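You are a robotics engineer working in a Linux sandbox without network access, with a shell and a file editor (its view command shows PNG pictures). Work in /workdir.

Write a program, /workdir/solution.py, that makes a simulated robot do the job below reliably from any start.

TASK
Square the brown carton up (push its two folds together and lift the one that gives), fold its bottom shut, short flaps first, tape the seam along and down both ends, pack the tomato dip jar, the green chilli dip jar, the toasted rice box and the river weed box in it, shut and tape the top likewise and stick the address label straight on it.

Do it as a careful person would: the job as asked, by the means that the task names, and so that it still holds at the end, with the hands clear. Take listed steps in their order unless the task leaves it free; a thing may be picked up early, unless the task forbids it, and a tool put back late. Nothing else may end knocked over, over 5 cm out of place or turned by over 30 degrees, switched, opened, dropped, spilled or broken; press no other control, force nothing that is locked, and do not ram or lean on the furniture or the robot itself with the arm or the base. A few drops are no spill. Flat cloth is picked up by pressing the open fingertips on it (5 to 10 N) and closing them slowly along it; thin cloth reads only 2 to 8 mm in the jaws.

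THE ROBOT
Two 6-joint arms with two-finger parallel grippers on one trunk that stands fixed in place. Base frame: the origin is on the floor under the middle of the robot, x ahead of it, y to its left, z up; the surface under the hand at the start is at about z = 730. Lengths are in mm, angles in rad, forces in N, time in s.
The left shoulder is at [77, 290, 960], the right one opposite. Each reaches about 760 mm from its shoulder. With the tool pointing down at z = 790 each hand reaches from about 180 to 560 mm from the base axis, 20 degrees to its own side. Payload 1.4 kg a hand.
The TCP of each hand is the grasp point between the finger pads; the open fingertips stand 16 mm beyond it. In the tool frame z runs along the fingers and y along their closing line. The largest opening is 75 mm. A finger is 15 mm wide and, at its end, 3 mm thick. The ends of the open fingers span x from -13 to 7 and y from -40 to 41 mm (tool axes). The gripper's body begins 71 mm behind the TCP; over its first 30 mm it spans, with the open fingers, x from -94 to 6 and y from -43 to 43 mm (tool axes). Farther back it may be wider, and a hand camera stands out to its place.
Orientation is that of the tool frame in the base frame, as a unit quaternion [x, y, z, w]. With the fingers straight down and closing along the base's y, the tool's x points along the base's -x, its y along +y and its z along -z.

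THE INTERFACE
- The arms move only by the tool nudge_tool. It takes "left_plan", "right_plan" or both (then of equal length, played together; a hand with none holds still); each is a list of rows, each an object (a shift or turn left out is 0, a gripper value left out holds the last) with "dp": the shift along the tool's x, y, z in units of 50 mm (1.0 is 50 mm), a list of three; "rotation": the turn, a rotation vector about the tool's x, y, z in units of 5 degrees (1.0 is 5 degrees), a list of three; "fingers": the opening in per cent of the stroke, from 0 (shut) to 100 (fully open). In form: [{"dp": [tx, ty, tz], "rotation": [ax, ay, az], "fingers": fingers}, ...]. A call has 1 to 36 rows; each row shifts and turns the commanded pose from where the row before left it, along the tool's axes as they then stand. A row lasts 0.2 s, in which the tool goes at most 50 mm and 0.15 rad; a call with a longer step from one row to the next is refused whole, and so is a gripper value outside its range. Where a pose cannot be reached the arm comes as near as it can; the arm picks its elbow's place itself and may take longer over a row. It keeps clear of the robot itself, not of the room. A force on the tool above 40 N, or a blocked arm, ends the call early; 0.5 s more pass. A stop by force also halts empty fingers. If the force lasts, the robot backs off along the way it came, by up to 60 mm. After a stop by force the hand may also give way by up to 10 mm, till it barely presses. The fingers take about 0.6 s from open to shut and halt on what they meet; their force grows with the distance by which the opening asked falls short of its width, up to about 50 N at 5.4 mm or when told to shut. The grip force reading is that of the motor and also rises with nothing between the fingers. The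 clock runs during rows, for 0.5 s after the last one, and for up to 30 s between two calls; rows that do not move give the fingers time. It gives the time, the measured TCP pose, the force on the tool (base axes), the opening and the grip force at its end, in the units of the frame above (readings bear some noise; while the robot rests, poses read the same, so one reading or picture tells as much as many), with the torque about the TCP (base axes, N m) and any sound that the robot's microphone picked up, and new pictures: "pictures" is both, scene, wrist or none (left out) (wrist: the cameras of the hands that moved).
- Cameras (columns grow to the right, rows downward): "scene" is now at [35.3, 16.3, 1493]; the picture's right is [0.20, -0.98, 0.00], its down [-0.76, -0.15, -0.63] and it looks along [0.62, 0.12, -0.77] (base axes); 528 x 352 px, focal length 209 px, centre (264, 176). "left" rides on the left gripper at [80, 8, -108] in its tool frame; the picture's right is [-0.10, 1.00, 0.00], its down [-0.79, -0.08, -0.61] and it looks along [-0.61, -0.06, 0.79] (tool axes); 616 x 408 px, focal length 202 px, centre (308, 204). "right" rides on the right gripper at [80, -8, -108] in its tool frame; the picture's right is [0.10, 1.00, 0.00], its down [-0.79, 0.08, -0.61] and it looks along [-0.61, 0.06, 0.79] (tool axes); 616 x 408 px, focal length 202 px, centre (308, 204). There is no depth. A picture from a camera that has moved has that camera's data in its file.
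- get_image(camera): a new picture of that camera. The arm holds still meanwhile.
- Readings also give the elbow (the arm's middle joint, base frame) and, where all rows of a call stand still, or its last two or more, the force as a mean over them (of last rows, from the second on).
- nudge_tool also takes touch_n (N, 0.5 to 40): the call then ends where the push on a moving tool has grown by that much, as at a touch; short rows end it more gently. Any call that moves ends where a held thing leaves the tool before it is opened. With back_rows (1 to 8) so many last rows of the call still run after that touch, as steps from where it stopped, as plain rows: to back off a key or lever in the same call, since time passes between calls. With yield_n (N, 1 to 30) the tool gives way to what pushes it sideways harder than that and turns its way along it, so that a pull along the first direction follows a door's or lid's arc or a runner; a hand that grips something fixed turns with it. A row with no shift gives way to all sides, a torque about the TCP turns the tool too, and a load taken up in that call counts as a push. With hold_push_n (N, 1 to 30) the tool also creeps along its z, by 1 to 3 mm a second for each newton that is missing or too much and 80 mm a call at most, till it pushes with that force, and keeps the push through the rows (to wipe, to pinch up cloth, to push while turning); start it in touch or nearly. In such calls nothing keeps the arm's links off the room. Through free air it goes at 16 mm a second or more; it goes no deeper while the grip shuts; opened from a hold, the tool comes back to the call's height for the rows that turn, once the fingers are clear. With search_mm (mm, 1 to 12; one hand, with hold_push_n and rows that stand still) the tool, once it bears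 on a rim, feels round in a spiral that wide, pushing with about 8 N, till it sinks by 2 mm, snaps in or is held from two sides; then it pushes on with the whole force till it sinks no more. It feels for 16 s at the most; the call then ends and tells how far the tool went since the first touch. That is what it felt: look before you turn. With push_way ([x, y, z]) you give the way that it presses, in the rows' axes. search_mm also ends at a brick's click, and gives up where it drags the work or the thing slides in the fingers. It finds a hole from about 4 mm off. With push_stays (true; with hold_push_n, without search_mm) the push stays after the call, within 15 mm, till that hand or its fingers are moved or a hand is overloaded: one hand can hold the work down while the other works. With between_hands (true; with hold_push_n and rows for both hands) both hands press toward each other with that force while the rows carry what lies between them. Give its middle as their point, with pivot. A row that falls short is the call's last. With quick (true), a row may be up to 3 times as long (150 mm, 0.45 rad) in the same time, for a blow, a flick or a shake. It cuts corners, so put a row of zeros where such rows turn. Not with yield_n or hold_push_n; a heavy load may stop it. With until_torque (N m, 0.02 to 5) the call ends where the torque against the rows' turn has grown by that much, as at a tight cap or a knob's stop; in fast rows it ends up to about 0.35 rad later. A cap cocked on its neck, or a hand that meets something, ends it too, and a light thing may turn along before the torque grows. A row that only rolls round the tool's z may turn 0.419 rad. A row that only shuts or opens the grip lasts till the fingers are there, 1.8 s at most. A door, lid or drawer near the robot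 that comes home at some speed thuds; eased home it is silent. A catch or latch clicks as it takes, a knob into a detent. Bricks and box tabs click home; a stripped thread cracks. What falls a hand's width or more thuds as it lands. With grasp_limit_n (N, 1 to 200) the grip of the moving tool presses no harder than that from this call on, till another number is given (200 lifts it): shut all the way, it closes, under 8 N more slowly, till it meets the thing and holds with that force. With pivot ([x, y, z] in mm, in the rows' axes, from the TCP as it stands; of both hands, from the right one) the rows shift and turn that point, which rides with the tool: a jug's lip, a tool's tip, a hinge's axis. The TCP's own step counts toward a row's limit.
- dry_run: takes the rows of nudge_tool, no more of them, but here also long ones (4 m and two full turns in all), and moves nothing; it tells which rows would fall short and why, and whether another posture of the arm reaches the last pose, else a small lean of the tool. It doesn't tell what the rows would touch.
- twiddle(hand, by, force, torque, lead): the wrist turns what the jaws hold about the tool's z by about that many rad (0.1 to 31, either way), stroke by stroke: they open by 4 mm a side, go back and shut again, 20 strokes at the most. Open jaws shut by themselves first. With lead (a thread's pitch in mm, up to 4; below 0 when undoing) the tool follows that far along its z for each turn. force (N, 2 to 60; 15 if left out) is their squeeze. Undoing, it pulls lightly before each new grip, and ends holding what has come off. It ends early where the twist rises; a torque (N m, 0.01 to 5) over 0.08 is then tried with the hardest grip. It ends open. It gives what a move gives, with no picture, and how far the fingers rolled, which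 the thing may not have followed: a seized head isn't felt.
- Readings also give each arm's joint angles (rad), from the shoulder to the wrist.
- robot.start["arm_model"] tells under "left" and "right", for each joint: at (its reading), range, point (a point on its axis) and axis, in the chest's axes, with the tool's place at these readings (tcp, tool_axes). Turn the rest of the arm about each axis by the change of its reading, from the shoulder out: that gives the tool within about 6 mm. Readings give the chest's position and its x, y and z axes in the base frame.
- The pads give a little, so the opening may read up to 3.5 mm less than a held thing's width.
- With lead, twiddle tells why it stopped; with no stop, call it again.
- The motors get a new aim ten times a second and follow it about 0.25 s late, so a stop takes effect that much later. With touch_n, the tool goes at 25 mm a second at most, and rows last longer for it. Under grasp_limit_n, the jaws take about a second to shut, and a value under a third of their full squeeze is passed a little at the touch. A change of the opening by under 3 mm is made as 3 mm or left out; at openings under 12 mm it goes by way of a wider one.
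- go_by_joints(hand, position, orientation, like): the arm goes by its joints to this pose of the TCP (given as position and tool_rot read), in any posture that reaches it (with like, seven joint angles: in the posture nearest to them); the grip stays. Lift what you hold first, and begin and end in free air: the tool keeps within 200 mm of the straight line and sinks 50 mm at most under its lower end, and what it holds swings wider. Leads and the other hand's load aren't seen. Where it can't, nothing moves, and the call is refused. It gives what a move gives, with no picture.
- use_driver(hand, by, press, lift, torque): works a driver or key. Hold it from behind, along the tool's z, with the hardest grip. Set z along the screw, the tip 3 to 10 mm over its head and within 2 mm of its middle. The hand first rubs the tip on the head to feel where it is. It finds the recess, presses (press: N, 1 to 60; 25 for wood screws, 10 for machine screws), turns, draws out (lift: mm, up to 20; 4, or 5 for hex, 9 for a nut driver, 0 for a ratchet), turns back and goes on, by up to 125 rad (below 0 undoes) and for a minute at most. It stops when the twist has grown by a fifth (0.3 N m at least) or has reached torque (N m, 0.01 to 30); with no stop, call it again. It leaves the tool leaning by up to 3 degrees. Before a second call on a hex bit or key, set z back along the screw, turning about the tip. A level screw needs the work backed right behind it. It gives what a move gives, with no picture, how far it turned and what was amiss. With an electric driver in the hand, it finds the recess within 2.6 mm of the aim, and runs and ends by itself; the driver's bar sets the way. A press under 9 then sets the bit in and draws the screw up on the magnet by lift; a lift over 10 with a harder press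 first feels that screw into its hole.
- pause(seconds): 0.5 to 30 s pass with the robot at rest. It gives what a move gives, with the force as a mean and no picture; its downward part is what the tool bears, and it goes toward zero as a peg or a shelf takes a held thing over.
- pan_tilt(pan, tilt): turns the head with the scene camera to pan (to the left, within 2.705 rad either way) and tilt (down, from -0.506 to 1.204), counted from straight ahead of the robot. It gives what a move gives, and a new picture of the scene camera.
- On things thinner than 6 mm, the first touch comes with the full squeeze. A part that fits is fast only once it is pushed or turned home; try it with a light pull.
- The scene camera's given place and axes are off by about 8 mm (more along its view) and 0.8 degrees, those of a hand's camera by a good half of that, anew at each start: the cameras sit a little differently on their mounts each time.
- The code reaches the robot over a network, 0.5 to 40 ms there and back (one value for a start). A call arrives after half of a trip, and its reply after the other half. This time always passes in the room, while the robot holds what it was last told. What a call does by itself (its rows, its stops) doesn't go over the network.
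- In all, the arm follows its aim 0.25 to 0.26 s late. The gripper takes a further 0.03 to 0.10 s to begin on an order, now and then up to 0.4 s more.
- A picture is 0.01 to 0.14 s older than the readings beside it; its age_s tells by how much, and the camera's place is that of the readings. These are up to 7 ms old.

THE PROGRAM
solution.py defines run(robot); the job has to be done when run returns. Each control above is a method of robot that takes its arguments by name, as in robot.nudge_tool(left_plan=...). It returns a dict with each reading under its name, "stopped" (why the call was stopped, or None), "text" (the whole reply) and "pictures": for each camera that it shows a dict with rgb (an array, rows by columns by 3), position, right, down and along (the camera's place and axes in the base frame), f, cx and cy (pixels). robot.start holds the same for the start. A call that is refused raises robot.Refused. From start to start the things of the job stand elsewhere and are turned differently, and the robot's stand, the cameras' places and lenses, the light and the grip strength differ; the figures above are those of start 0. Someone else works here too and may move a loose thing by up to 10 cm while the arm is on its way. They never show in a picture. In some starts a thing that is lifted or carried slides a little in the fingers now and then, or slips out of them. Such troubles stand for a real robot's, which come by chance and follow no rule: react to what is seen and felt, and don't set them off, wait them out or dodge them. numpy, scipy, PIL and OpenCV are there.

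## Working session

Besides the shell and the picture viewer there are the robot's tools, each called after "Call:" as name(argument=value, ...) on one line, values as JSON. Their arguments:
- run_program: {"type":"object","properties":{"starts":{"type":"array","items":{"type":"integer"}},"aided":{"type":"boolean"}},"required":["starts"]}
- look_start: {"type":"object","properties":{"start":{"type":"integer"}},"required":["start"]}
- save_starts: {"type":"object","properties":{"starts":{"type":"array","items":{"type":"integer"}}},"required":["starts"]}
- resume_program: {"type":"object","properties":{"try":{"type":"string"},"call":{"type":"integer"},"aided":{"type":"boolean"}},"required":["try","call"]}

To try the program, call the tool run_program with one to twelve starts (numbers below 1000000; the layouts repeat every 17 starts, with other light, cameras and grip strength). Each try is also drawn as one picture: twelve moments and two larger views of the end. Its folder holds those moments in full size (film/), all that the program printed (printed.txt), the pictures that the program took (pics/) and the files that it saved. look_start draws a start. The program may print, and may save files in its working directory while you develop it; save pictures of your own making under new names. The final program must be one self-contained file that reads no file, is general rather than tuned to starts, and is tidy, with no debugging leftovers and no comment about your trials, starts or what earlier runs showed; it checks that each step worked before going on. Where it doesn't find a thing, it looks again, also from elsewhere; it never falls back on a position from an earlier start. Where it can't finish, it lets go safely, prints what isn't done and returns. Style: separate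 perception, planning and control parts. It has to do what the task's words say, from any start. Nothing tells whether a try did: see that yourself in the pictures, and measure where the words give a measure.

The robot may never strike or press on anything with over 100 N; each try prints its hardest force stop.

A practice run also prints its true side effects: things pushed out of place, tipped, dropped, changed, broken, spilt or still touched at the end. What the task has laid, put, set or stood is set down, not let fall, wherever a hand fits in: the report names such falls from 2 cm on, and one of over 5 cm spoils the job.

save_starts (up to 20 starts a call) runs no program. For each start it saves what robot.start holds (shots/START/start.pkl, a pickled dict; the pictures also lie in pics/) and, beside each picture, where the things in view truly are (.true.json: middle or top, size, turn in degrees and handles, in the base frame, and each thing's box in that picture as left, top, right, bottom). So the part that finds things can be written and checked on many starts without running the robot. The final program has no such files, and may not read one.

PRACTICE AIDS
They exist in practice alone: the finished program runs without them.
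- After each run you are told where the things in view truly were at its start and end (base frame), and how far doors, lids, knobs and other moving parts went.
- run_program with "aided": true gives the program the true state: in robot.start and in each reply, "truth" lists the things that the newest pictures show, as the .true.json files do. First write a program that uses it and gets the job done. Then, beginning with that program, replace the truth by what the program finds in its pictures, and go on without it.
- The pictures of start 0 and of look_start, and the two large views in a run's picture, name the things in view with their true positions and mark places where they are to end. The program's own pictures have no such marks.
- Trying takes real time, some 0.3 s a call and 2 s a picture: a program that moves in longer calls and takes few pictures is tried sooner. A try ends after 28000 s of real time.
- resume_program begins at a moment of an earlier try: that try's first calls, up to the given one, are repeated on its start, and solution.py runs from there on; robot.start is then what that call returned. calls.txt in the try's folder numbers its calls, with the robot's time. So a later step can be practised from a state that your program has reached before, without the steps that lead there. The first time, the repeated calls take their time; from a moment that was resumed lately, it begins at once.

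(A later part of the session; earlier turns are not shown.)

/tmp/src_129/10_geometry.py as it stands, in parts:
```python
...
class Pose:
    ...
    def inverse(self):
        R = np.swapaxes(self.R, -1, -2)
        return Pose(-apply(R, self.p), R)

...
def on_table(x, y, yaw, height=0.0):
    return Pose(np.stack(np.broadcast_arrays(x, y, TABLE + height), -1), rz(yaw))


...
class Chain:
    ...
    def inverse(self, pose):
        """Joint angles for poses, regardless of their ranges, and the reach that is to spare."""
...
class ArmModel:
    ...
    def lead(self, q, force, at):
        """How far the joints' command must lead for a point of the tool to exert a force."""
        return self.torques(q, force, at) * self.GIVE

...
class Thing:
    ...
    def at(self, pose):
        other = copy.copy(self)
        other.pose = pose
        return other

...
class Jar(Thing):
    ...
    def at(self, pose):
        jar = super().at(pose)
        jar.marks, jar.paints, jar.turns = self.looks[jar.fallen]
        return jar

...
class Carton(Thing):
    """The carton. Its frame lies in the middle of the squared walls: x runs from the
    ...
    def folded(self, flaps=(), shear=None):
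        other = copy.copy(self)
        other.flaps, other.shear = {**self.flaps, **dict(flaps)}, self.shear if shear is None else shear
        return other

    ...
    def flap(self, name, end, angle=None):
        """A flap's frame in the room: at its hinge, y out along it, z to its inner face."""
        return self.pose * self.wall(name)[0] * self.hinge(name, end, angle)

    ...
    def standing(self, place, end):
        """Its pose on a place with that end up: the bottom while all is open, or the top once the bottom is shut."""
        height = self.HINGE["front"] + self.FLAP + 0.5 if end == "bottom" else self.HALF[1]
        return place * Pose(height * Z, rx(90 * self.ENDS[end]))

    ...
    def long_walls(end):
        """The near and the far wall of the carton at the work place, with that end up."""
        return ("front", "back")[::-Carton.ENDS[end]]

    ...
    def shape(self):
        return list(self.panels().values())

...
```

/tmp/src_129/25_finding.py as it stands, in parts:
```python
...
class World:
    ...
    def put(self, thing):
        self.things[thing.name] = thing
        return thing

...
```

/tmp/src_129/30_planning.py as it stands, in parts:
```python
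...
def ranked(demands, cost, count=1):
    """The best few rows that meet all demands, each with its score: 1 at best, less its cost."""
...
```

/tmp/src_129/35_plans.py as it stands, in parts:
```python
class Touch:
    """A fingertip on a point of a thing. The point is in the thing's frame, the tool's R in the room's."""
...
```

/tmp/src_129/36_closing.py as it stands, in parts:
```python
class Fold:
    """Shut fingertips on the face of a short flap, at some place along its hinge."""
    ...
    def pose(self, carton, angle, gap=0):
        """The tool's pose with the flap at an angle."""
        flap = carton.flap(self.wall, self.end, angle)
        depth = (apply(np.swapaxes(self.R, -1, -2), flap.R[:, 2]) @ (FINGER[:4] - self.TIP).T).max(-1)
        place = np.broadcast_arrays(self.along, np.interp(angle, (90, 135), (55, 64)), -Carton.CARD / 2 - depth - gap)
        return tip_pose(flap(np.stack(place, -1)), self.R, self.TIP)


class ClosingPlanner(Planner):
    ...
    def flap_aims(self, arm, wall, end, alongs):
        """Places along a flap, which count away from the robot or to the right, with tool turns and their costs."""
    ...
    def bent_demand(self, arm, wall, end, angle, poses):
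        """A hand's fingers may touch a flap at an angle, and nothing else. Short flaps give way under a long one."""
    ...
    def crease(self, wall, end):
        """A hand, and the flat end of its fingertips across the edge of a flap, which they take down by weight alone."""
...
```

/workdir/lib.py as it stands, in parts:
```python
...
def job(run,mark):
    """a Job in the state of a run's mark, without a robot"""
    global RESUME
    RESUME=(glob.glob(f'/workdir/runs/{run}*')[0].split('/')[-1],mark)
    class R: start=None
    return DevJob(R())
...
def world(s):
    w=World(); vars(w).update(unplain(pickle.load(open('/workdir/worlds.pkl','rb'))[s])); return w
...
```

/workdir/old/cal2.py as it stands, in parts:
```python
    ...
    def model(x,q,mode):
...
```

```bash
cd /workdir; sed -n '505,560p' runs/129_start1019/calls.txt | tr '\n' ';'; echo; sed -n '620,657p' runs/129_start1019/calls.txt | tr '\n' ';'; echo; ls runs/129_start1019/pics | grep png | tail -42 | tr '\n' ' '; cat $(ls runs/129_start1019/pics/*left.json | tail -1); grep -n "def strain" -B3 -A14 src/10_geometry.py; grep -n "def lead\b" -A14 src/10_geometry.py; grep -n "STIFFNESS =" -B3 -A6 src/10_geometry.py
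```

```text
505 722.4 s nudge_tool;506 727.4 s nudge_tool;507 727.4 s get_image;508 727.4 s get_image;509 728.4 s nudge_tool;510 729.2 s nudge_tool;511 729.9 s nudge_tool;512 730.6 s nudge_tool;513 732.0 s nudge_tool;514 733.2 s nudge_tool;515 734.7 s nudge_tool;516 735.8 s nudge_tool;517 736.5 s nudge_tool;518 737.6 s nudge_tool;519 738.8 s nudge_tool;520 738.8 s get_image;521 738.8 s get_image;522 743.3 s nudge_tool;523 743.3 s get_image;524 743.3 s get_image;525 744.3 s nudge_tool;526 745.0 s nudge_tool;527 745.8 s nudge_tool;528 746.5 s nudge_tool;529 749.8 s nudge_tool;530 750.5 s nudge_tool;531 751.3 s nudge_tool;532 753.8 s nudge_tool;533 758.7 s nudge_tool;534 759.5 s go_by_joints;535 760.2 s nudge_tool;536 760.9 s nudge_tool;537 761.0 s get_image;538 761.0 s get_image;539 768.9 s nudge_tool;540 768.9 s get_image;541 768.9 s get_image;542 769.9 s nudge_tool;543 770.6 s nudge_tool;544 771.4 s nudge_tool;545 772.2 s nudge_tool;546 775.4 s nudge_tool;547 776.1 s nudge_tool;548 776.9 s nudge_tool;549 779.2 s nudge_tool;550 784.1 s nudge_tool;551 784.9 s go_by_joints;552 785.6 s nudge_tool;553 786.3 s nudge_tool;554 786.3 s get_image;555 786.4 s get_image;556 794.2 s nudge_tool;557 794.2 s get_image;558 794.3 s get_image;559 795.2 s nudge_tool;560 796.0 s nudge_tool;
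620 885.0 s get_image;621 885.1 s get_image;622 887.6 s get_image;623 892.6 s nudge_tool;624 893.3 s go_by_joints;625 893.3 s get_image;626 893.3 s get_image;627 894.3 s nudge_tool;628 895.0 s nudge_tool;629 895.7 s nudge_tool;630 896.5 s nudge_tool;631 897.8 s nudge_tool;632 898.9 s nudge_tool;633 900.4 s nudge_tool;634 901.5 s nudge_tool;635 902.2 s nudge_tool;636 903.4 s nudge_tool;637 904.5 s nudge_tool;638 904.5 s get_image;639 904.5 s get_image;640 909.1 s nudge_tool;641 909.1 s get_image;642 909.1 s get_image;643 910.1 s nudge_tool;644 910.9 s nudge_tool;645 911.6 s nudge_tool;646 914.9 s nudge_tool;647 915.6 s nudge_tool;648 916.4 s nudge_tool;649 918.5 s nudge_tool;650 923.4 s nudge_tool;651 924.2 s go_by_joints;652 924.9 s nudge_tool;653 925.6 s nudge_tool;654 925.6 s get_image;655 925.7 s get_image;656 928.8 s nudge_tool;657 929.5 s nudge_tool;
520_scene.png 521_scene.png 522_scene.png 524_right.png 538_right.png 542_left.png 543_scene.png 555_left.png 556_scene.png 558_left.png 559_scene.png 572_scene.png 573_scene.png 575_left.png 576_scene.png 589_scene.png 590_scene.png 592_left.png 593_scene.png 606_scene.png 607_scene.png 609_left.png 610_scene.png 623_scene.png 624_scene.png 626_left.png 627_scene.png 638_scene.png 639_scene.png 641_left.png 642_scene.png 655_scene.png 656_scene.png 657_scene.png 660_left.png 661_scene.png 673_left.png 674_scene.png 676_left.png 677_scene.png 689_scene.png 690_scene.png {"position": [436.6, -66.1, 1089.2], "right": [0.4375, -0.6388, 0.6329], "down": [-0.8926, -0.2227, 0.3922], "along": [-0.1095, -0.7365, -0.6676], "f": 202.1, "cx": 308.0, "cy": 204.0, "age_s": 0.043}296-        """How far the joints' command must lead for a point of the tool to exert a force."""
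297-        return self.torques(q, force, at) * self.GIVE
298-
299:    def strain(self, lead):
300-        """The wrist's share of the lead that the robot allows before it takes the arm for blocked."""
301-        return np.abs(lead[..., 3:4]) / 0.18
302-
303-    def leading(self, pose, force, at):
304-        """Where the command stands while a point of the tool at a pose exerts a force."""
305-        q = self.inverse(pose)[0]
306-        return self.forward(q + self.lead(q, force, at))
307-
308-    def stiffness(self, q, at):
309-        """Force per mm at a point of the tool."""
310-        levers = self.torques(q, np.eye(3), at)
311-        return np.linalg.inv(1000 * levers.T @ (levers * self.GIVE[:, None]))
312-
313-    def mount(self, calibration=None):
295:    def lead(self, q, force, at):
296-        """How far the joints' command must lead for a point of the tool to exert a force."""
297-        return self.torques(q, force, at) * self.GIVE
298-
299-    def strain(self, lead):
300-        """The wrist's share of the lead that the robot allows before it takes the arm for blocked."""
301-        return np.abs(lead[..., 3:4]) / 0.18
302-
303-    def leading(self, pose, force, at):
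304-        """Where the command stands while a point of the tool at a pose exerts a force."""
305-        q = self.inverse(pose)[0]
306-        return self.forward(q + self.lead(q, force, at))
307-
308-    def stiffness(self, q, at):
309-        """Force per mm at a point of the tool."""
245-
246-class ArmModel:
247-    """The true arm: the chain with its calibration, its flex and its camera's mount."""
248:    STIFFNESS = vec(80, 80, 80, 10.5, 10.5, 10.5)
249-    FLEX = 0.15 / STIFFNESS
250-    GIVE = 1 / STIFFNESS + FLEX
251-    SAG = np.radians([0, 0.3, 0.4, 1.0, 1.0, 0])
252-    SPREAD = np.concatenate([np.radians([0.6, 0.5, 0.9, 3.5, 2.5, 1.3]), [20] * 3,
253-                             [3, 3, 6], np.radians([0.5] * 3)])
254-
```

```bash
cd /workdir; python - <<'EOF'
import cv2,numpy as np
ims=[cv2.imread(f'runs/129_start1019/film/{n}.png') for n in ('05_727s','09_893s','10_909s')]
print(ims[0].shape)
h,w=ims[0].shape[:2]
o=np.hstack([cv2.resize(i[int(h*.1):int(h*.75),int(w*.25):int(w*.75)],(520,450),interpolation=cv2.INTER_CUBIC) for i in ims])
cv2.imwrite('pics/a.png',o)
EOF
```

```text
(400, 640, 3)
```

View /workdir/pics/a.png

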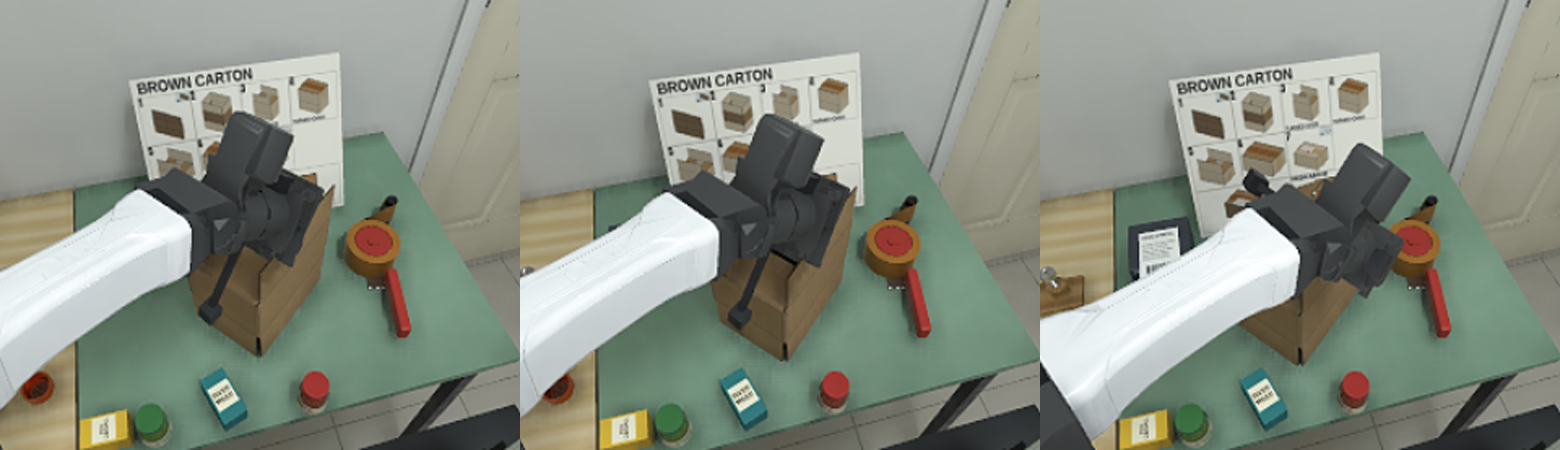

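```bash
cd /workdir; export OMP_NUM_THREADS=1 OPENBLAS_NUM_THREADS=1; ls -d runs/12[0-8]* | tr '\n' ' ' | cut -c1-1500; echo; ls runs/128_start1000; grep -n "def wall" -A8 src/10_geometry.py; grep -n "def torques" -A8 src/10_geometry.py; grep -l "blocked" runs/1[0-2]*/log.txt runs/1[0-2]*/printed.txt | tr '\n' ' '
```

```text
runs/120_start18 runs/121_start25 runs/122_start34 runs/122_start35 runs/122_start36 runs/122_start38 runs/122_start39 runs/122_start40 runs/122_start41 runs/122_start42 runs/122_start43 runs/122_start44 runs/122_start47 runs/122_start49 runs/123_start36 runs/123_start37 runs/123_start40 runs/123_start42 runs/123_start44 runs/123_start45 runs/123_start46 runs/123_start47 runs/123_start48 runs/123_start49 runs/123_start50 runs/123_start58 runs/124_start51 runs/124_start52 runs/124_start54 runs/124_start55 runs/124_start56 runs/124_start57 runs/124_start59 runs/124_start60 runs/124_start61 runs/124_start62 runs/124_start63 runs/124_start65 runs/125_start53 runs/125_start68 runs/125_start69 runs/125_start71 runs/125_start72 runs/125_start73 runs/125_start74 runs/125_start75 runs/125_start76 runs/125_start77 runs/125_start79 runs/125_start80 runs/126_start81 runs/126_start82 runs/126_start83 runs/126_start84 runs/126_start85 runs/126_start86 runs/126_start87 runs/126_start88 runs/126_start89 runs/126_start90 runs/126_start91 runs/126_start92 runs/127_start1000 runs/127_start1001 runs/127_start1002 runs/127_start1003 runs/127_start1004 runs/127_start1005 runs/127_start1006 runs/127_start1007 runs/127_start1008 runs/127_start1009 runs/127_start1010 runs/127_start1011 runs/128_start1000 runs/128_start1001 runs/128_start1004 runs/128_start1007 runs/128_start1008 

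calls.txt
film
film.png
log.txt
pics
printed.txt
snaps.pkl
solution.py
views.pkl
569:    def wall(self, name):
570-        """A wall's frame in the carton's: x along it, y up it, z inward. Also its length."""
571-        corners, i = self.corners(), list(self.HINGE).index(name)
572-        a, b = corners[i], corners[(i + 1) % 4]
573-        R = ry(-(0, self.shear, 180, self.shear + 180)[i])
574-        return Pose((a + b) / 2 - R[:, 2] * self.CARD / 2, R), norm(b - a)
575-
576-    def hinge(self, name, end, angle=None):
577-        sign = self.ENDS[end]
290:    def torques(self, q, force, at=(0, 0, 0)):
291-        """Joint torques with which a point of the tool exerts a force."""
292-        tool, points, directions = self.links(q)
293-        return cross(directions, tool(at)[..., None, :] - points) @ np.asarray(force, float) / 1000
294-
295-    def lead(self, q, force, at):
296-        """How far the joints' command must lead for a point of the tool to exert a force."""
297-        return self.torques(q, force, at) * self.GIVE
298-
runs/100_start5/log.txt runs/101_start5/log.txt runs/102_start5/log.txt runs/111_start7/log.txt runs/117_start3/log.txt runs/119_start32/log.txt runs/123_start48/log.txt runs/123_start50/log.txt runs/126_start82/log.txt runs/126_start86/log.txt runs/128_start1000/log.txt runs/100_start5/printed.txt runs/101_start5/printed.txt runs/111_start7/printed.txt runs/117_start3/printed.txt runs/119_start32/printed.txt runs/123_start48/printed.txt runs/123_start50/printed.txt runs/126_start82/printed.txt runs/126_start86/printed.txt runs/127_start1004/printed.txt runs/128_start1000/printed.txt runs/129_start1019/printed.txt runs/129_start1021/printed.txt 
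```

```bash
cd /workdir; export OMP_NUM_THREADS=1 OPENBLAS_NUM_THREADS=1
grep -h "Trouble.*blocked" runs/12[3-8]*/printed.txt runs/119*/printed.txt runs/117*/printed.txt | cut -c1-140
cat > /tmp/s.py <<'EOF'
from lib import *
rng=np.random.default_rng(0)
for run in ('128_start1001','128_start1004','128_start1007'):
  j=job(run,'up1'); P=j.plan; c0=j.carton; near,far=Carton.long_walls('bottom')
  for k in range(7):
    d=rng.uniform(-1,1,3)*(16,16,5)*(k>0)
    c=c0.at(c0.standing(on_table(489+d[0],-139+d[1],-49+d[2]),'bottom')).folded({('left','bottom'):87,('right','bottom'):87,(far,'bottom'):48,(near,'bottom'):0})
    P.world.put(c)
    arm,t=P.crease(near,'bottom')
    out=[]
    for a in (0,30,60,92):
        q=arm.model.inverse(t.pose(c.flap(near,'bottom',a)))[0]
        out.append(arm.model.lead(q,-8.3*Z,t.tip)[3:].round(3))
    print(run,d.round(),arm.name,t.point,t.R[:,2].round(2),*out,flush=True)
EOF
timeout 250 python - < /tmp/s.py
```

```text
Trouble with the step 'fold its top': a move ended early: stopped in row 5 (left hand): the arm was blocked; the commanded pose is now the m
Trouble with the step 'fold its bottom': a move ended early: stopped in row 12 (left hand): the arm was blocked; the commanded pose is now t
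Trouble with the step 'fold its bottom': a move ended early: stopped in row 15 (left hand): the arm was blocked; the commanded pose is now t
Trouble with the step 'fold its top': a move ended early: stopped in row 15 (left hand): the arm was blocked (hand on something outside); th
Trouble with the step 'fold its top': a move ended early: stopped in row 5 (left hand): the arm was blocked; the commanded pose is now the m
Trouble with the step 'fold its bottom': a move ended early: stopped in row 13 (left hand): the arm was blocked (hand on something outside);
[235] !! up1 Trouble('a move ended early: stopped in row 1 (left hand): the arm was blocked; the commanded pose is now the measured one') se
Trouble with the step 'stand it bottom up': a move ended early: stopped in row 1 (left hand): the arm was blocked; the commanded pose is now
128_start1001 [ 0. -0. -0.] left [-0.  75.  -1.8] [ 0.5 -0.5 -0.7] [ 0.1 -0.1  0. ] [ 0.1 -0.   0. ] [ 0.2 -0.   0. ] [ 0.2 -0.   0. ]
128_start1001 [-15.  10.   4.] left [-0.  75.  -1.8] [ 0.6 -0.4 -0.7] [ 0.1 -0.1  0. ] [ 0.1 -0.1  0. ] [ 0.1 -0.1  0. ] [ 0.1 -0.1  0. ]
128_start1001 [3. 7. 0.] left [-0.  75.  -1.8] [ 0.5 -0.5 -0.7] [ 0.1 -0.1  0. ] [ 0.1 -0.   0. ] [ 0.2 -0.   0. ] [ 0.2 -0.   0. ]
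128_start1001 [14. 10. -5.] left [-0.  75.  -1.8] [ 0.4 -0.5 -0.7] [ 0.2 -0.   0. ] [ 0.2 -0.   0. ] [ 0.2 -0.   0. ] [ 0.2 -0.   0. ]
128_start1001 [ 11. -15.   2.] left [-0.  75.  -1.8] [ 0.6 -0.5 -0.7] [ 0.1 -0.1  0. ] [ 0.2 -0.1  0. ] [ 0.2 -0.1  0. ] [ 0.2 -0.   0. ]
128_start1001 [-10.  12.   0.] left [-0.  75.  -1.8] [ 0.4 -0.4 -0.8] [ 0.1 -0.1  0. ] [ 0.1 -0.   0. ] [ 0.1 -0.   0. ] [ 0.1 -0.   0. ]
128_start1001 [-6. -2. -5.] left [-0.  75.  -1.8] [ 0.4 -0.5 -0.7] [ 0.2 -0.   0. ] [ 0.2 -0.   0. ] [ 0.2 -0.   0. ] [ 0.2 -0.   0. ]
128_start1004 [-0.  0.  0.] left [-0.  75.  -1.8] [ 0.5 -0.5 -0.7] [ 0.1 -0.   0. ] [ 0.2 -0.   0. ] [ 0.2 -0.   0. ] [ 0.2 -0.   0. ]
128_start1004 [ 4. -4.  5.] left [-0.  75.  -1.8] [ 0.6 -0.5 -0.7] [ 0.1 -0.1  0. ] [ 0.2 -0.1  0. ] [ 0.2 -0.   0. ] [ 0.2 -0.   0. ]
128_start1004 [15.  6.  2.] left [-0.  75.  -1.8] [ 0.5 -0.5 -0.7] [ 0.1 -0.   0. ] [ 0.2 -0.   0. ] [ 0.2 -0.   0. ] [ 0.2 -0.   0. ]
128_start1004 [ 6. -4. -4.] left [-0.  75.  -1.8] [ 0.4 -0.5 -0.7] [ 0.2 -0.   0. ] [ 0.2 -0.   0. ] [ 0.2 -0.   0. ] [ 0.2 -0.   0. ]
128_start1004 [ 7.  1. -2.] left [-0.  75.  -1.8] [ 0.5 -0.5 -0.7] [ 0.1 -0.   0. ] [ 0.2 -0.   0. ] [ 0.2 -0.   0. ] [ 0.2 -0.   0. ]
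128_start1004 [-0. 12.  4.] left [-0.  75.  -1.8] [ 0.5 -0.5 -0.7] [ 0.1 -0.   0. ] [ 0.2 -0.   0. ] [ 0.2 -0.   0. ] [ 0.2 -0.   0. ]
128_start1004 [-5.  2. -2.] left [-0.  75.  -1.8] [ 0.5 -0.5 -0.7] [ 0.1 -0.   0. ] [ 0.2 -0.   0. ] [ 0.2 -0.   0. ] [ 0.2 -0.   0. ]
128_start1007 [ 0. -0. -0.] left [-0.  75.  -1.8] [ 0.5 -0.5 -0.7] [ 0.1 -0.1  0. ] [ 0.1 -0.   0. ] [ 0.2 -0.   0. ] [ 0.2 -0.   0. ]
128_start1007 [12. -9.  1.] left [-0.  75.  -1.8] [ 0.5 -0.5 -0.7] [ 0.1 -0.1  0. ] [ 0.1 -0.   0. ] [ 0.2 -0.   0. ] [ 0.2 -0.   0. ]
128_start1007 [-13.  11.   3.] left [-0.  75.  -1.8] [ 0.4 -0.4 -0.8] [ 0.1 -0.1  0. ] [ 0.1 -0.   0. ] [ 0.1 -0.   0. ] [ 0.1 -0.   0. ]
128_start1007 [-8. 12. -4.] left [-0.  75.  -1.8] [ 0.4 -0.5 -0.8] [ 0.1 -0.   0. ] [ 0.1 -0.   0. ] [ 0.1 -0.   0. ] [ 0.1 -0.   0. ]
128_start1007 [ -5. -11.  -0.] left [-0.  75.  -1.8] [ 0.5 -0.5 -0.7] [ 0.1 -0.1  0. ] [ 0.1 -0.   0. ] [ 0.2 -0.   0. ] [ 0.2 -0.   0. ]
128_start1007 [ 9. -9. -4.] left [-0.  75.  -1.8] [ 0.4 -0.5 -0.7] [ 0.2 -0.   0. ] [ 0.2 -0.   0. ] [ 0.2 -0.   0. ] [ 0.2 -0.   0. ]
128_start1007 [ -3. -10.  -4.] left [-0.  75.  -1.8] [ 0.4 -0.5 -0.7] [ 0.2 -0.   0. ] [ 0.2 -0.   0. ] [ 0.2 -0.   0. ] [ 0.2 -0.   0. ]
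```

```bash
cd /workdir; grep -n "def bending_force" -A8 src/10_geometry.py; grep -n "def rest_after" -A6 src/10_geometry.py; for r in 123_start48 123_start50 126_start82 126_start86; do echo == $r; grep -n -B7 -m1 "blocked" runs/$r/log.txt | cut -c1-260; done
```

```text
641:    def bending_force(angle, rest):
642-        """The force near a short flap's edge that bends it from its rest to an angle."""
643-        return 0.4 + 0.1 * min(angle - rest, 0.4 * angle + 6, 47)
644-
645-    def pushed_to(self, name, end, tool):
646-        """The angle to which the shut fingers at a pose have pushed a flap."""
647-        _, out, inward = self.flap(name, end, 0).local(tool(FINGER)).T
648-        reach = np.hypot(out, inward)
649-        angles = np.degrees(np.arctan2(inward, out) + self.CARD / 2 / reach)
636:    def rest_after(angle):
637-        """The angle that a flap springs back to after it was bent."""
638-        return 0.6 * np.sign(angle) * max(0, abs(angle) - 10)
639-
640-    @staticmethod
641-    def bending_force(angle, rest):
642-        """The force near a short flap's edge that bends it from its rest to an angle."""
== 123_start48
756-[819]      L [497. -27. 871.] lag[-1. -3. -1.] p[ 0. -0. -2.] F[-0.  1.  3.] w2.5 R [ 569. -153.  856.] lag[ 0. -2.  1.] p[-0.  0. -1.] F[4. 1. 1.] w0.0
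757-[820]      L [498. -28. 873.] lag[-2. -2. -3.] p[ 1. -1. -4.] F[-1.  2.  3.] w2.5 R [ 566. -150.  849.] lag[ 1. -2.  4.] p[-1.  1. -1.] F[-1. -1.  1.] w0.0
758-[821]      L [497. -28. 872.] lag[-2. -2. -2.] p[ 0. -1. -4.] F[ 0. -0.  5.] w2.5 R [ 563. -146.  836.] lag[ 1. -3. -0.] p[-0.  1. -3.] F[ 2. -0.  3.] w0.0
759-[822]      L [498. -28. 873.] lag[-3. -3. -3.] p[-0.  0. -4.] F[-2.  2.  4.] w2.5 R [ 563. -146.  826.] lag[-1. -1. -1.] p[ 0. -0. -5.] F[0. 0. 4.] w0.0
760-[823]      L [498. -29. 874.] lag[-3. -2. -4.] p[-1.  1. -4.] F[-0.  1.  4.] w2.5 J0.11@3 R [ 564. -147.  815.] lag[-2.  2. -1.] p[ 1. -1. -5.] F[0. 1. 5.] w0.0
761-[824]      L [498. -29. 874.] lag[-3. -2. -4.] p[-1.  1. -4.] F[ 3. -1.  4.] w2.5 J0.13@3 R [ 566. -152.  807.] lag[-4.  6. -2.] p[ 1. -1. -5.] F[-1.  0.  5.] w0.0
762-[825]      L [500. -27. 875.] lag[-4. -4. -5.] p[-2.  2. -4.] F[ 3. -3.  4.] w2.5 J0.14@3 R [ 557. -156.  785.] lag[7. 7. 8.] p[ 2. -2. -4.] F[-0.  2.  2.] w0.0
763:[826]    STOP stopped in row 5 (left hand): the arm was blocked; the commanded pose is now the measured one
== 123_start50
391-[445]      R [ 131. -567.  990.] lag[ 1.  2. -5.] w0.0
392-[447]      L [ 425. -196.  990.] lag[ 4. -2.  2.] w0.0
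393-[449] find ['left'] carton [ 490. -151.  853.] yaw -54 Y[  -1.   -0. -100.] sh 87 Rb=95 Bb=48 Lb=80 | moved [-0.  3. -0.] | TRUE carton [ 490. -150.  854.] yaw -54 Y[  -0.    0. -100.] sh 87 Rb=89 Bb=49 Lb=85
394-[450]      L [ 425. -197.  991.] lag[3. 1. 1.] w0.0
395-[451]      L [ 428. -196.  990.] lag[-0.  0.  2.] w0.0
396-[452]      L [ 427. -197.  993.] lag[ 1.  2. -1.] w0.0
397-[453]      L [ 430. -195.  991.] lag[-2. -0.  1.] w0.0
398:[454]    STOP stopped in row 12 (left hand): the arm was blocked; the commanded pose is now the measured one
== 126_start82
322-[375]      L [ 417. -192.  992.] lag[ 2. -5.  0.] w0.0
323-[377] find ['left'] carton [ 481. -150.  854.] yaw -54 Y[  -1.   -1. -100.] sh 88 Ft=3 Rb=92 Bb=49 Lb=81 | moved [1. 2. 0.] | TRUE carton [ 481. -150.  854.] yaw -54 Y[   0.    0. -100.] sh 88 Rb=89 Bb=49 Lb=85
324-[378]      L [ 417. -193.  993.] lag[ 3. -1. -0.] w0.0
325-[379]      L [ 421. -195.  998.] lag[-2.  1. -4.] w0.0
326-[380]      L [ 421. -195.  990.] lag[-1.  0.  3.] w0.0
327-[381]      L [ 421. -194.  993.] lag[-1.  0.  0.] w0.0
328-[382]      L [ 423. -199.  988.] lag[ -3.   4. -10.] p[-0. -0. -8.] F[ 2. -2. 10.] w0.0 J0.16@3
329:[383]    STOP stopped in row 15 (left hand): the arm was blocked; the commanded pose is now the measured one
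== 126_start86
936-[982]      L [ 435. -192.  911.] lag[-0. -0.  9.] w0.0
937-[983]      L [ 435. -193.  921.] lag[-0.  1. -1.] w0.0
938-[984]      L [ 434. -193.  922.] lag[ 1.  0. -2.] w0.0
939-[985]      L [ 435. -191.  919.] lag[ 0. -1.  1.] w0.0
940-[986]      L [ 435. -192.  914.] lag[-0. -1. -9.] p[-0. -0. -8.] F[-1. -1.  9.] w0.0
941-[987]      L [ 447. -185.  913.] lag[ 18.  18. -18.] p[-0. -0. -8.] F[-3. -0. 10.] w0.0 J0.11@3
942-[988]      L [ 480. -156.  888.] lag[  5.   8. -22.] p[-0. -0. -8.] F[-2.  1. 11.] w0.0
943:[989]    STOP stopped in row 15 (left hand): the arm was blocked (hand on something outside); the commanded pose is now the measured one
```

```bash
cd /workdir; export OMP_NUM_THREADS=1 OPENBLAS_NUM_THREADS=1
cat > /tmp/s.py <<'EOF'
from lib import *
np.set_printoptions(precision=3,suppress=True)
def options(self,wall,end):
        carton=self.world['carton']; inward = carton.flap(wall, end, 0).R[:, 2]
        for arm, alongs in ((self.right, (30, 50, 70, 85)), (self.left, (0, -30, -50, -70))):
            along, R, cost = self.flap_aims(arm, wall, end, alongs)
            cost += 4 * (R[:, :, 1] @ inward) ** 2 + 6 * R[:, 2, 0] ** 2
            touch = Touch(np.column_stack([along, 0 * along + Carton.FLAP, 0 * along - Carton.CARD / 2]), R, Fold.TIP)
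            angles = np.linspace(carton.flaps[wall, end], self.CREASED, 4)
            demands = [self.bent_demand(arm, wall, end, angle, touch.pose(carton.flap(wall, end, angle), height * Z))
                       for angle, height in zip(angles, (self.HOVER + 3, 0, 0, 0))]
            leads=np.array([np.abs(arm.model.lead(d.q[:,0],-8.3*Z,Fold.TIP)[:,3]) for d in demands]).T
            for cap in (1,.15,.14,.13,.12):
                r=ranked(demands,np.where(leads[:,0]<cap,cost,np.inf))
                if r: row,s=r[0]; print('  ',arm.name,cap,'score %.2f cost %.2f'%(s,cost[row]),along[row],R[row][:,2].round(2),'y.in %.2f xz %.2f'%(R[row][:,1]@inward,R[row][2,0]),leads[row])
j=job('128_start1001','up1'); P=j.plan; c0=j.carton; near,far=Carton.long_walls('bottom')
for pl in ((489,-139,-49),(490,-150,-54),(485,-130,-50),(505,-155,-58)):
    c=c0.at(c0.standing(on_table(*pl),'bottom')).folded({('left','bottom'):87,('right','bottom'):87,(far,'bottom'):48,(near,'bottom'):0})
    P.world.put(c); print(pl); options(P,near,'bottom')
print('far'); options(P,far,'bottom')
EOF
timeout 250 python - < /tmp/s.py; grep -h "crease ->\|crease " runs/126_start8*/log.txt | cut -c1-170 | head -30
```

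```text
(489, -139, -49)
   right 1 score -0.24 cost 1.05 -30.0 [ 0.77 -0.09 -0.64] y.in 0.43 xz -0.01 [0.183 0.181 0.18  0.18 ]
   right 0.15 score -0.44 cost 1.24 -30.0 [ 0.29  0.7  -0.65] y.in 0.39 xz -0.27 [0.017 0.03  0.038 0.041]
   right 0.14 score -0.44 cost 1.24 -30.0 [ 0.29  0.7  -0.65] y.in 0.39 xz -0.27 [0.017 0.03  0.038 0.041]
   right 0.13 score -0.44 cost 1.24 -30.0 [ 0.29  0.7  -0.65] y.in 0.39 xz -0.27 [0.017 0.03  0.038 0.041]
   right 0.12 score -0.44 cost 1.24 -30.0 [ 0.29  0.7  -0.65] y.in 0.39 xz -0.27 [0.017 0.03  0.038 0.041]
   left 1 score 0.66 cost 0.28 -0.0 [ 0.49 -0.47 -0.74] y.in -0.05 xz 0.08 [0.143 0.149 0.152 0.153]
   left 0.15 score 0.66 cost 0.28 -0.0 [ 0.49 -0.47 -0.74] y.in -0.05 xz 0.08 [0.143 0.149 0.152 0.153]
   left 0.14 score 0.55 cost 0.45 -0.0 [ 0.49 -0.47 -0.74] y.in 0.21 xz -0.10 [0.137 0.142 0.145 0.147]
   left 0.13 score 0.45 cost 0.55 30.0 [ 0.44 -0.4  -0.8 ] y.in -0.05 xz 0.08 [0.124 0.13  0.133 0.135]
   left 0.12 score 0.32 cost 0.68 30.0 [ 0.44 -0.4  -0.8 ] y.in 0.21 xz -0.07 [0.117 0.122 0.126 0.127]
(490, -150, -54)
   right 1 score -0.34 cost 0.90 -30.0 [ 0.82 -0.19 -0.54] y.in 0.37 xz -0.02 [0.193 0.19  0.189 0.188]
   right 0.15 score -0.46 cost 1.38 -30.0 [ 0.35  0.62 -0.7 ] y.in 0.40 xz -0.31 [0.036 0.047 0.053 0.055]
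   right 0.14 score -0.46 cost 1.38 -30.0 [ 0.35  0.62 -0.7 ] y.in 0.40 xz -0.31 [0.036 0.047 0.053 0.055]
   right 0.13 score -0.46 cost 1.38 -30.0 [ 0.35  0.62 -0.7 ] y.in 0.40 xz -0.31 [0.036 0.047 0.053 0.055]
   right 0.12 score -0.46 cost 1.38 -30.0 [ 0.35  0.62 -0.7 ] y.in 0.40 xz -0.31 [0.036 0.047 0.053 0.055]
   left 1 score 0.77 cost 0.23 -0.0 [ 0.4  -0.54 -0.74] y.in 0.01 xz -0.00 [0.151 0.155 0.157 0.158]
   left 0.15 score 0.67 cost 0.27 -0.0 [ 0.48 -0.47 -0.74] y.in 0.01 xz 0.08 [0.143 0.149 0.152 0.153]
   left 0.14 score 0.50 cost 0.50 30.0 [ 0.35 -0.47 -0.81] y.in 0.01 xz -0.00 [0.132 0.136 0.138 0.139]
   left 0.13 score 0.46 cost 0.54 30.0 [ 0.43 -0.41 -0.8 ] y.in 0.01 xz 0.08 [0.124 0.13  0.134 0.135]
   left 0.12 score 0.33 cost 0.67 50.0 [ 0.3  -0.4  -0.87] y.in 0.01 xz -0.00 [0.112 0.116 0.118 0.118]
(485, -130, -50)
   right 1 score -0.31 cost 0.87 -30.0 [ 0.83 -0.16 -0.54] y.in 0.36 xz -0.02 [0.193 0.19  0.188 0.188]
   right 0.15 score -0.48 cost 1.16 -30.0 [ 0.27  0.71 -0.65] y.in 0.36 xz -0.27 [0.016 0.029 0.037 0.039]
   right 0.14 score -0.48 cost 1.16 -30.0 [ 0.27  0.71 -0.65] y.in 0.36 xz -0.27 [0.016 0.029 0.037 0.039]
   right 0.13 score -0.48 cost 1.16 -30.0 [ 0.27  0.71 -0.65] y.in 0.36 xz -0.27 [0.016 0.029 0.037 0.039]
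   right 0.12 score -0.48 cost 1.16 -30.0 [ 0.27  0.71 -0.65] y.in 0.36 xz -0.27 [0.016 0.029 0.037 0.039]
   left 1 score 0.66 cost 0.27 -0.0 [ 0.49 -0.47 -0.74] y.in -0.03 xz 0.08 [0.143 0.149 0.152 0.154]
   left 0.15 score 0.66 cost 0.27 -0.0 [ 0.49 -0.47 -0.74] y.in -0.03 xz 0.08 [0.143 0.149 0.152 0.154]
   left 0.14 score 0.58 cost 0.42 -0.0 [ 0.56 -0.39 -0.73] y.in 0.22 xz -0.02 [0.126 0.133 0.138 0.14 ]
   left 0.13 score 0.58 cost 0.42 -0.0 [ 0.56 -0.39 -0.73] y.in 0.22 xz -0.02 [0.126 0.133 0.138 0.14 ]
   left 0.12 score 0.46 cost 0.43 -0.0 [ 0.63 -0.32 -0.71] y.in 0.22 xz 0.05 [0.113 0.122 0.128 0.13 ]
(505, -155, -58)
   right 1 score -0.37 cost 1.05 -30.0 [ 0.37  0.71 -0.6 ] y.in 0.40 xz -0.16 [0.027 0.04  0.048 0.051]
   right 0.15 score -0.37 cost 1.05 -30.0 [ 0.37  0.71 -0.6 ] y.in 0.40 xz -0.16 [0.027 0.04  0.048 0.051]
   right 0.14 score -0.37 cost 1.05 -30.0 [ 0.37  0.71 -0.6 ] y.in 0.40 xz -0.16 [0.027 0.04  0.048 0.051]
   right 0.13 score -0.37 cost 1.05 -30.0 [ 0.37  0.71 -0.6 ] y.in 0.40 xz -0.16 [0.027 0.04  0.048 0.051]
   right 0.12 score -0.37 cost 1.05 -30.0 [ 0.37  0.71 -0.6 ] y.in 0.40 xz -0.16 [0.027 0.04  0.048 0.051]
   left 1 score 0.75 cost 0.25 -0.0 [ 0.41 -0.53 -0.74] y.in 0.07 xz -0.00 [0.151 0.155 0.157 0.158]
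   left 0.15 score 0.64 cost 0.29 -0.0 [ 0.49 -0.46 -0.74] y.in 0.07 xz 0.08 [0.143 0.149 0.152 0.153]
   left 0.14 score 0.48 cost 0.52 30.0 [ 0.36 -0.47 -0.81] y.in 0.08 xz -0.00 [0.133 0.136 0.138 0.139]
   left 0.13 score 0.44 cost 0.56 30.0 [ 0.44 -0.4  -0.8 ] y.in 0.08 xz 0.08 [0.125 0.13  0.134 0.135]
   left 0.12 score 0.18 cost 0.69 50.0 [ 0.3  -0.4  -0.87] y.in 0.08 xz -0.00 [0.112 0.116 0.118 0.119]
far
   right 1 score 0.75 cost 0.25 30.0 [ 0.48 -0.38 -0.79] y.in 0.07 xz -0.12 [0.034 0.035 0.035 0.035]
   right 0.15 score 0.75 cost 0.25 30.0 [ 0.48 -0.38 -0.79] y.in 0.07 xz -0.12 [0.034 0.035 0.035 0.035]
   right 0.14 score 0.75 cost 0.25 30.0 [ 0.48 -0.38 -0.79] y.in 0.07 xz -0.12 [0.034 0.035 0.035 0.035]
   right 0.13 score 0.75 cost 0.25 30.0 [ 0.48 -0.38 -0.79] y.in 0.07 xz -0.12 [0.034 0.035 0.035 0.035]
   right 0.12 score 0.75 cost 0.25 30.0 [ 0.48 -0.38 -0.79] y.in 0.07 xz -0.12 [0.034 0.035 0.035 0.035]
   left 1 score 0.30 cost 0.46 0.0 [ 0.5  -0.56 -0.67] y.in 0.20 xz 0.07 [0.17  0.171 0.171 0.172]
   left 0.15 score 0.11 cost 0.89 -70.0 [ 0.31 -0.53 -0.79] y.in -0.01 xz 0.01 [0.116 0.118 0.119 0.12 ]
   left 0.14 score 0.11 cost 0.89 -70.0 [ 0.31 -0.53 -0.79] y.in -0.01 xz 0.01 [0.116 0.118 0.119 0.12 ]
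   left 0.13 score 0.11 cost 0.89 -70.0 [ 0.31 -0.53 -0.79] y.in -0.01 xz 0.01 [0.116 0.118 0.119 0.12 ]
   left 0.12 score 0.11 cost 0.89 -70.0 [ 0.31 -0.53 -0.79] y.in -0.01 xz 0.01 [0.116 0.118 0.119 0.12 ]
[243] plan crease 0.0s <<run_path>.Arm object at 0x7f3d1ea39590> Touch([12.  75.  -1.8] z[ 26.  17. -95.] x[ 56. -83.  -0.])
[256] plan crease 0.1s <<run_path>.Arm object at 0x7f3d1ea39590> Touch([-24.   75.   -1.8] z[ 47.  18. -86.] x[-61.  77. -17.])
[315] plan crease 0.1s <<run_path>.Arm object at 0x7f3d1f717e00> Touch([ 0.  75.  -1.8] z[ 52. -42. -74.] x[-62. -78.  -0.])
[327] plan crease 0.2s <<run_path>.Arm object at 0x7f3d1f717e00> Touch([-0.  75.  -1.8] z[ 41. -53. -74.] x[79. 61. -0.])
[819] plan crease 0.0s <<run_path>.Arm object at 0x7f3d1ea39590> Touch([ 0.  75.  -1.8] z[  9.   6. -99.] x[ 55. -83.  -0.])
[833] plan crease 0.0s <<run_path>.Arm object at 0x7f3d1ea39590> Touch([-24.   75.   -1.8] z[ 36.  27. -89.] x[-66.  75.  -4.])
[894] plan crease 0.1s <<run_path>.Arm object at 0x7f3d1ea39590> Touch([30.  75.  -1.8] z[ 52. -32. -79.] x[-65. -75. -12.])
[908] plan crease 0.3s <<run_path>.Arm object at 0x7f3d1f717e00> Touch([-0.  75.  -1.8] z[ 36. -47. -81.] x[79. 61. -0.])
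[286] plan crease 0.0s <<run_path>.Arm object at 0x7ff2a2df1590> Touch([12.  75.  -1.8] z[ 17.  11. -98.] x[ 55. -84.  -0.])
[299] plan crease 0.1s <<run_path>.Arm object at 0x7ff2a2df1590> Touch([-24.   75.   -1.8] z[ 37.  26. -89.] x[-64.  77.  -4.])
[359] plan crease 0.1s <<run_path>.Arm object at 0x7ff2a2df1590> Touch([30.  75.  -1.8] z[ 51. -34. -79.] x[-67. -73. -12.])
[372] plan crease 0.2s <<run_path>.Arm object at 0x7ff2a3a27e00> Touch([-0.  75.  -1.8] z[ 39. -54. -74.] x[81. 59. -0.])
[409] plan crease 0.2s <<run_path>.Arm object at 0x7ff2a3a27e00> Touch([-0.  75.  -1.8] z[ 49. -46. -74.] x[75. 66.  8.])
[853] plan crease 0.0s <<run_path>.Arm object at 0x7ff2a2df1590> Touch([ 0.  75.  -1.8] z[   0.    0. -100.] x[ 57. -82.   0.])
[867] plan crease 0.0s <<run_path>.Arm object at 0x7ff2a2df1590> Touch([-0.  75.  -1.8] z[ 21.   3. -98.] x[-62.  78. -10.])
[928] plan crease 0.1s <<run_path>.Arm object at 0x7ff2a2df1590> Touch([30.  75.  -1.8] z[ 45. -35. -82.] x[-65. -76.  -3.])
[942] plan crease 0.3s <<run_path>.Arm object at 0x7ff2a3a27e00> Touch([-0.  75.  -1.8] z[ 56. -40. -73.] x[56. 83. -2.])
[958] plan crease 0.3s <<run_path>.Arm object at 0x7ff2a3a27e00> Touch([-0.  75.  -1.8] z[ 43. -40. -80.] x[76. 65.  8.])
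[244] plan crease 0.0s <<run_path>.Arm object at 0x7f7a42ddd590> Touch([12.  75.  -1.8] z[ 17.  11. -98.] x[ 55. -84.  -0.])
[258] plan crease 0.0s <<run_path>.Arm object at 0x7f7a42ddd590> Touch([-0.  75.  -1.8] z[ 31.   4. -95.] x[-58.  80. -15.])
[318] plan crease 0.1s <<run_path>.Arm object at 0x7f7a42ddd590> Touch([30.  75.  -1.8] z[ 51. -34. -79.] x[-68. -73. -12.])
[335] plan crease 0.3s <<run_path>.Arm object at 0x7f7a4371be00> Touch([-0.  75.  -1.8] z[ 38. -55. -74.] x[82. 57. -0.])
[182] plan crease 0.0s <<run_path>.Arm object at 0x7f19396f5590> Touch([12.  75.  -1.8] z[ 17.  12. -98.] x[ 55. -83.  -0.])
[197] plan crease 0.0s <<run_path>.Arm object at 0x7f19396f5590> Touch([-0.  75.  -1.8] z[ 31.   4. -95.] x[-59.  79. -15.])
[261] plan crease 0.1s <<run_path>.Arm object at 0x7f19396f5590> Touch([30.  75.  -1.8] z[ 51. -33. -79.] x[-67. -74. -12.])
[277] plan crease 0.3s <<run_path>.Arm object at 0x7f193a317e00> Touch([-0.  75.  -1.8] z[ 40. -54. -74.] x[80. 59. -0.])
[1327] plan crease 0.1s <<run_path>.Arm object at 0x7f19396f5590> Touch([ 0.  75.  -1.8] z[   0.    0. -100.] x[ 57. -82.   0.])
[1342] plan crease 0.0s <<run_path>.Arm object at 0x7f19396f5590> Touch([-0.  75.  -1.8] z[ 21.   3. -98.] x[-63.  77. -10.])
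[1401] plan crease 0.1s <<run_path>.Arm object at 0x7f19396f5590> Touch([30.  75.  -1.8] z[ 45. -35. -82.] x[-65. -76.  -3.])
[1415] plan crease 0.3s <<run_path>.Arm object at 0x7f193a317e00> Touch([-0.  75.  -1.8] z[ 36. -47. -81.] x[79. 61. -0.])
```

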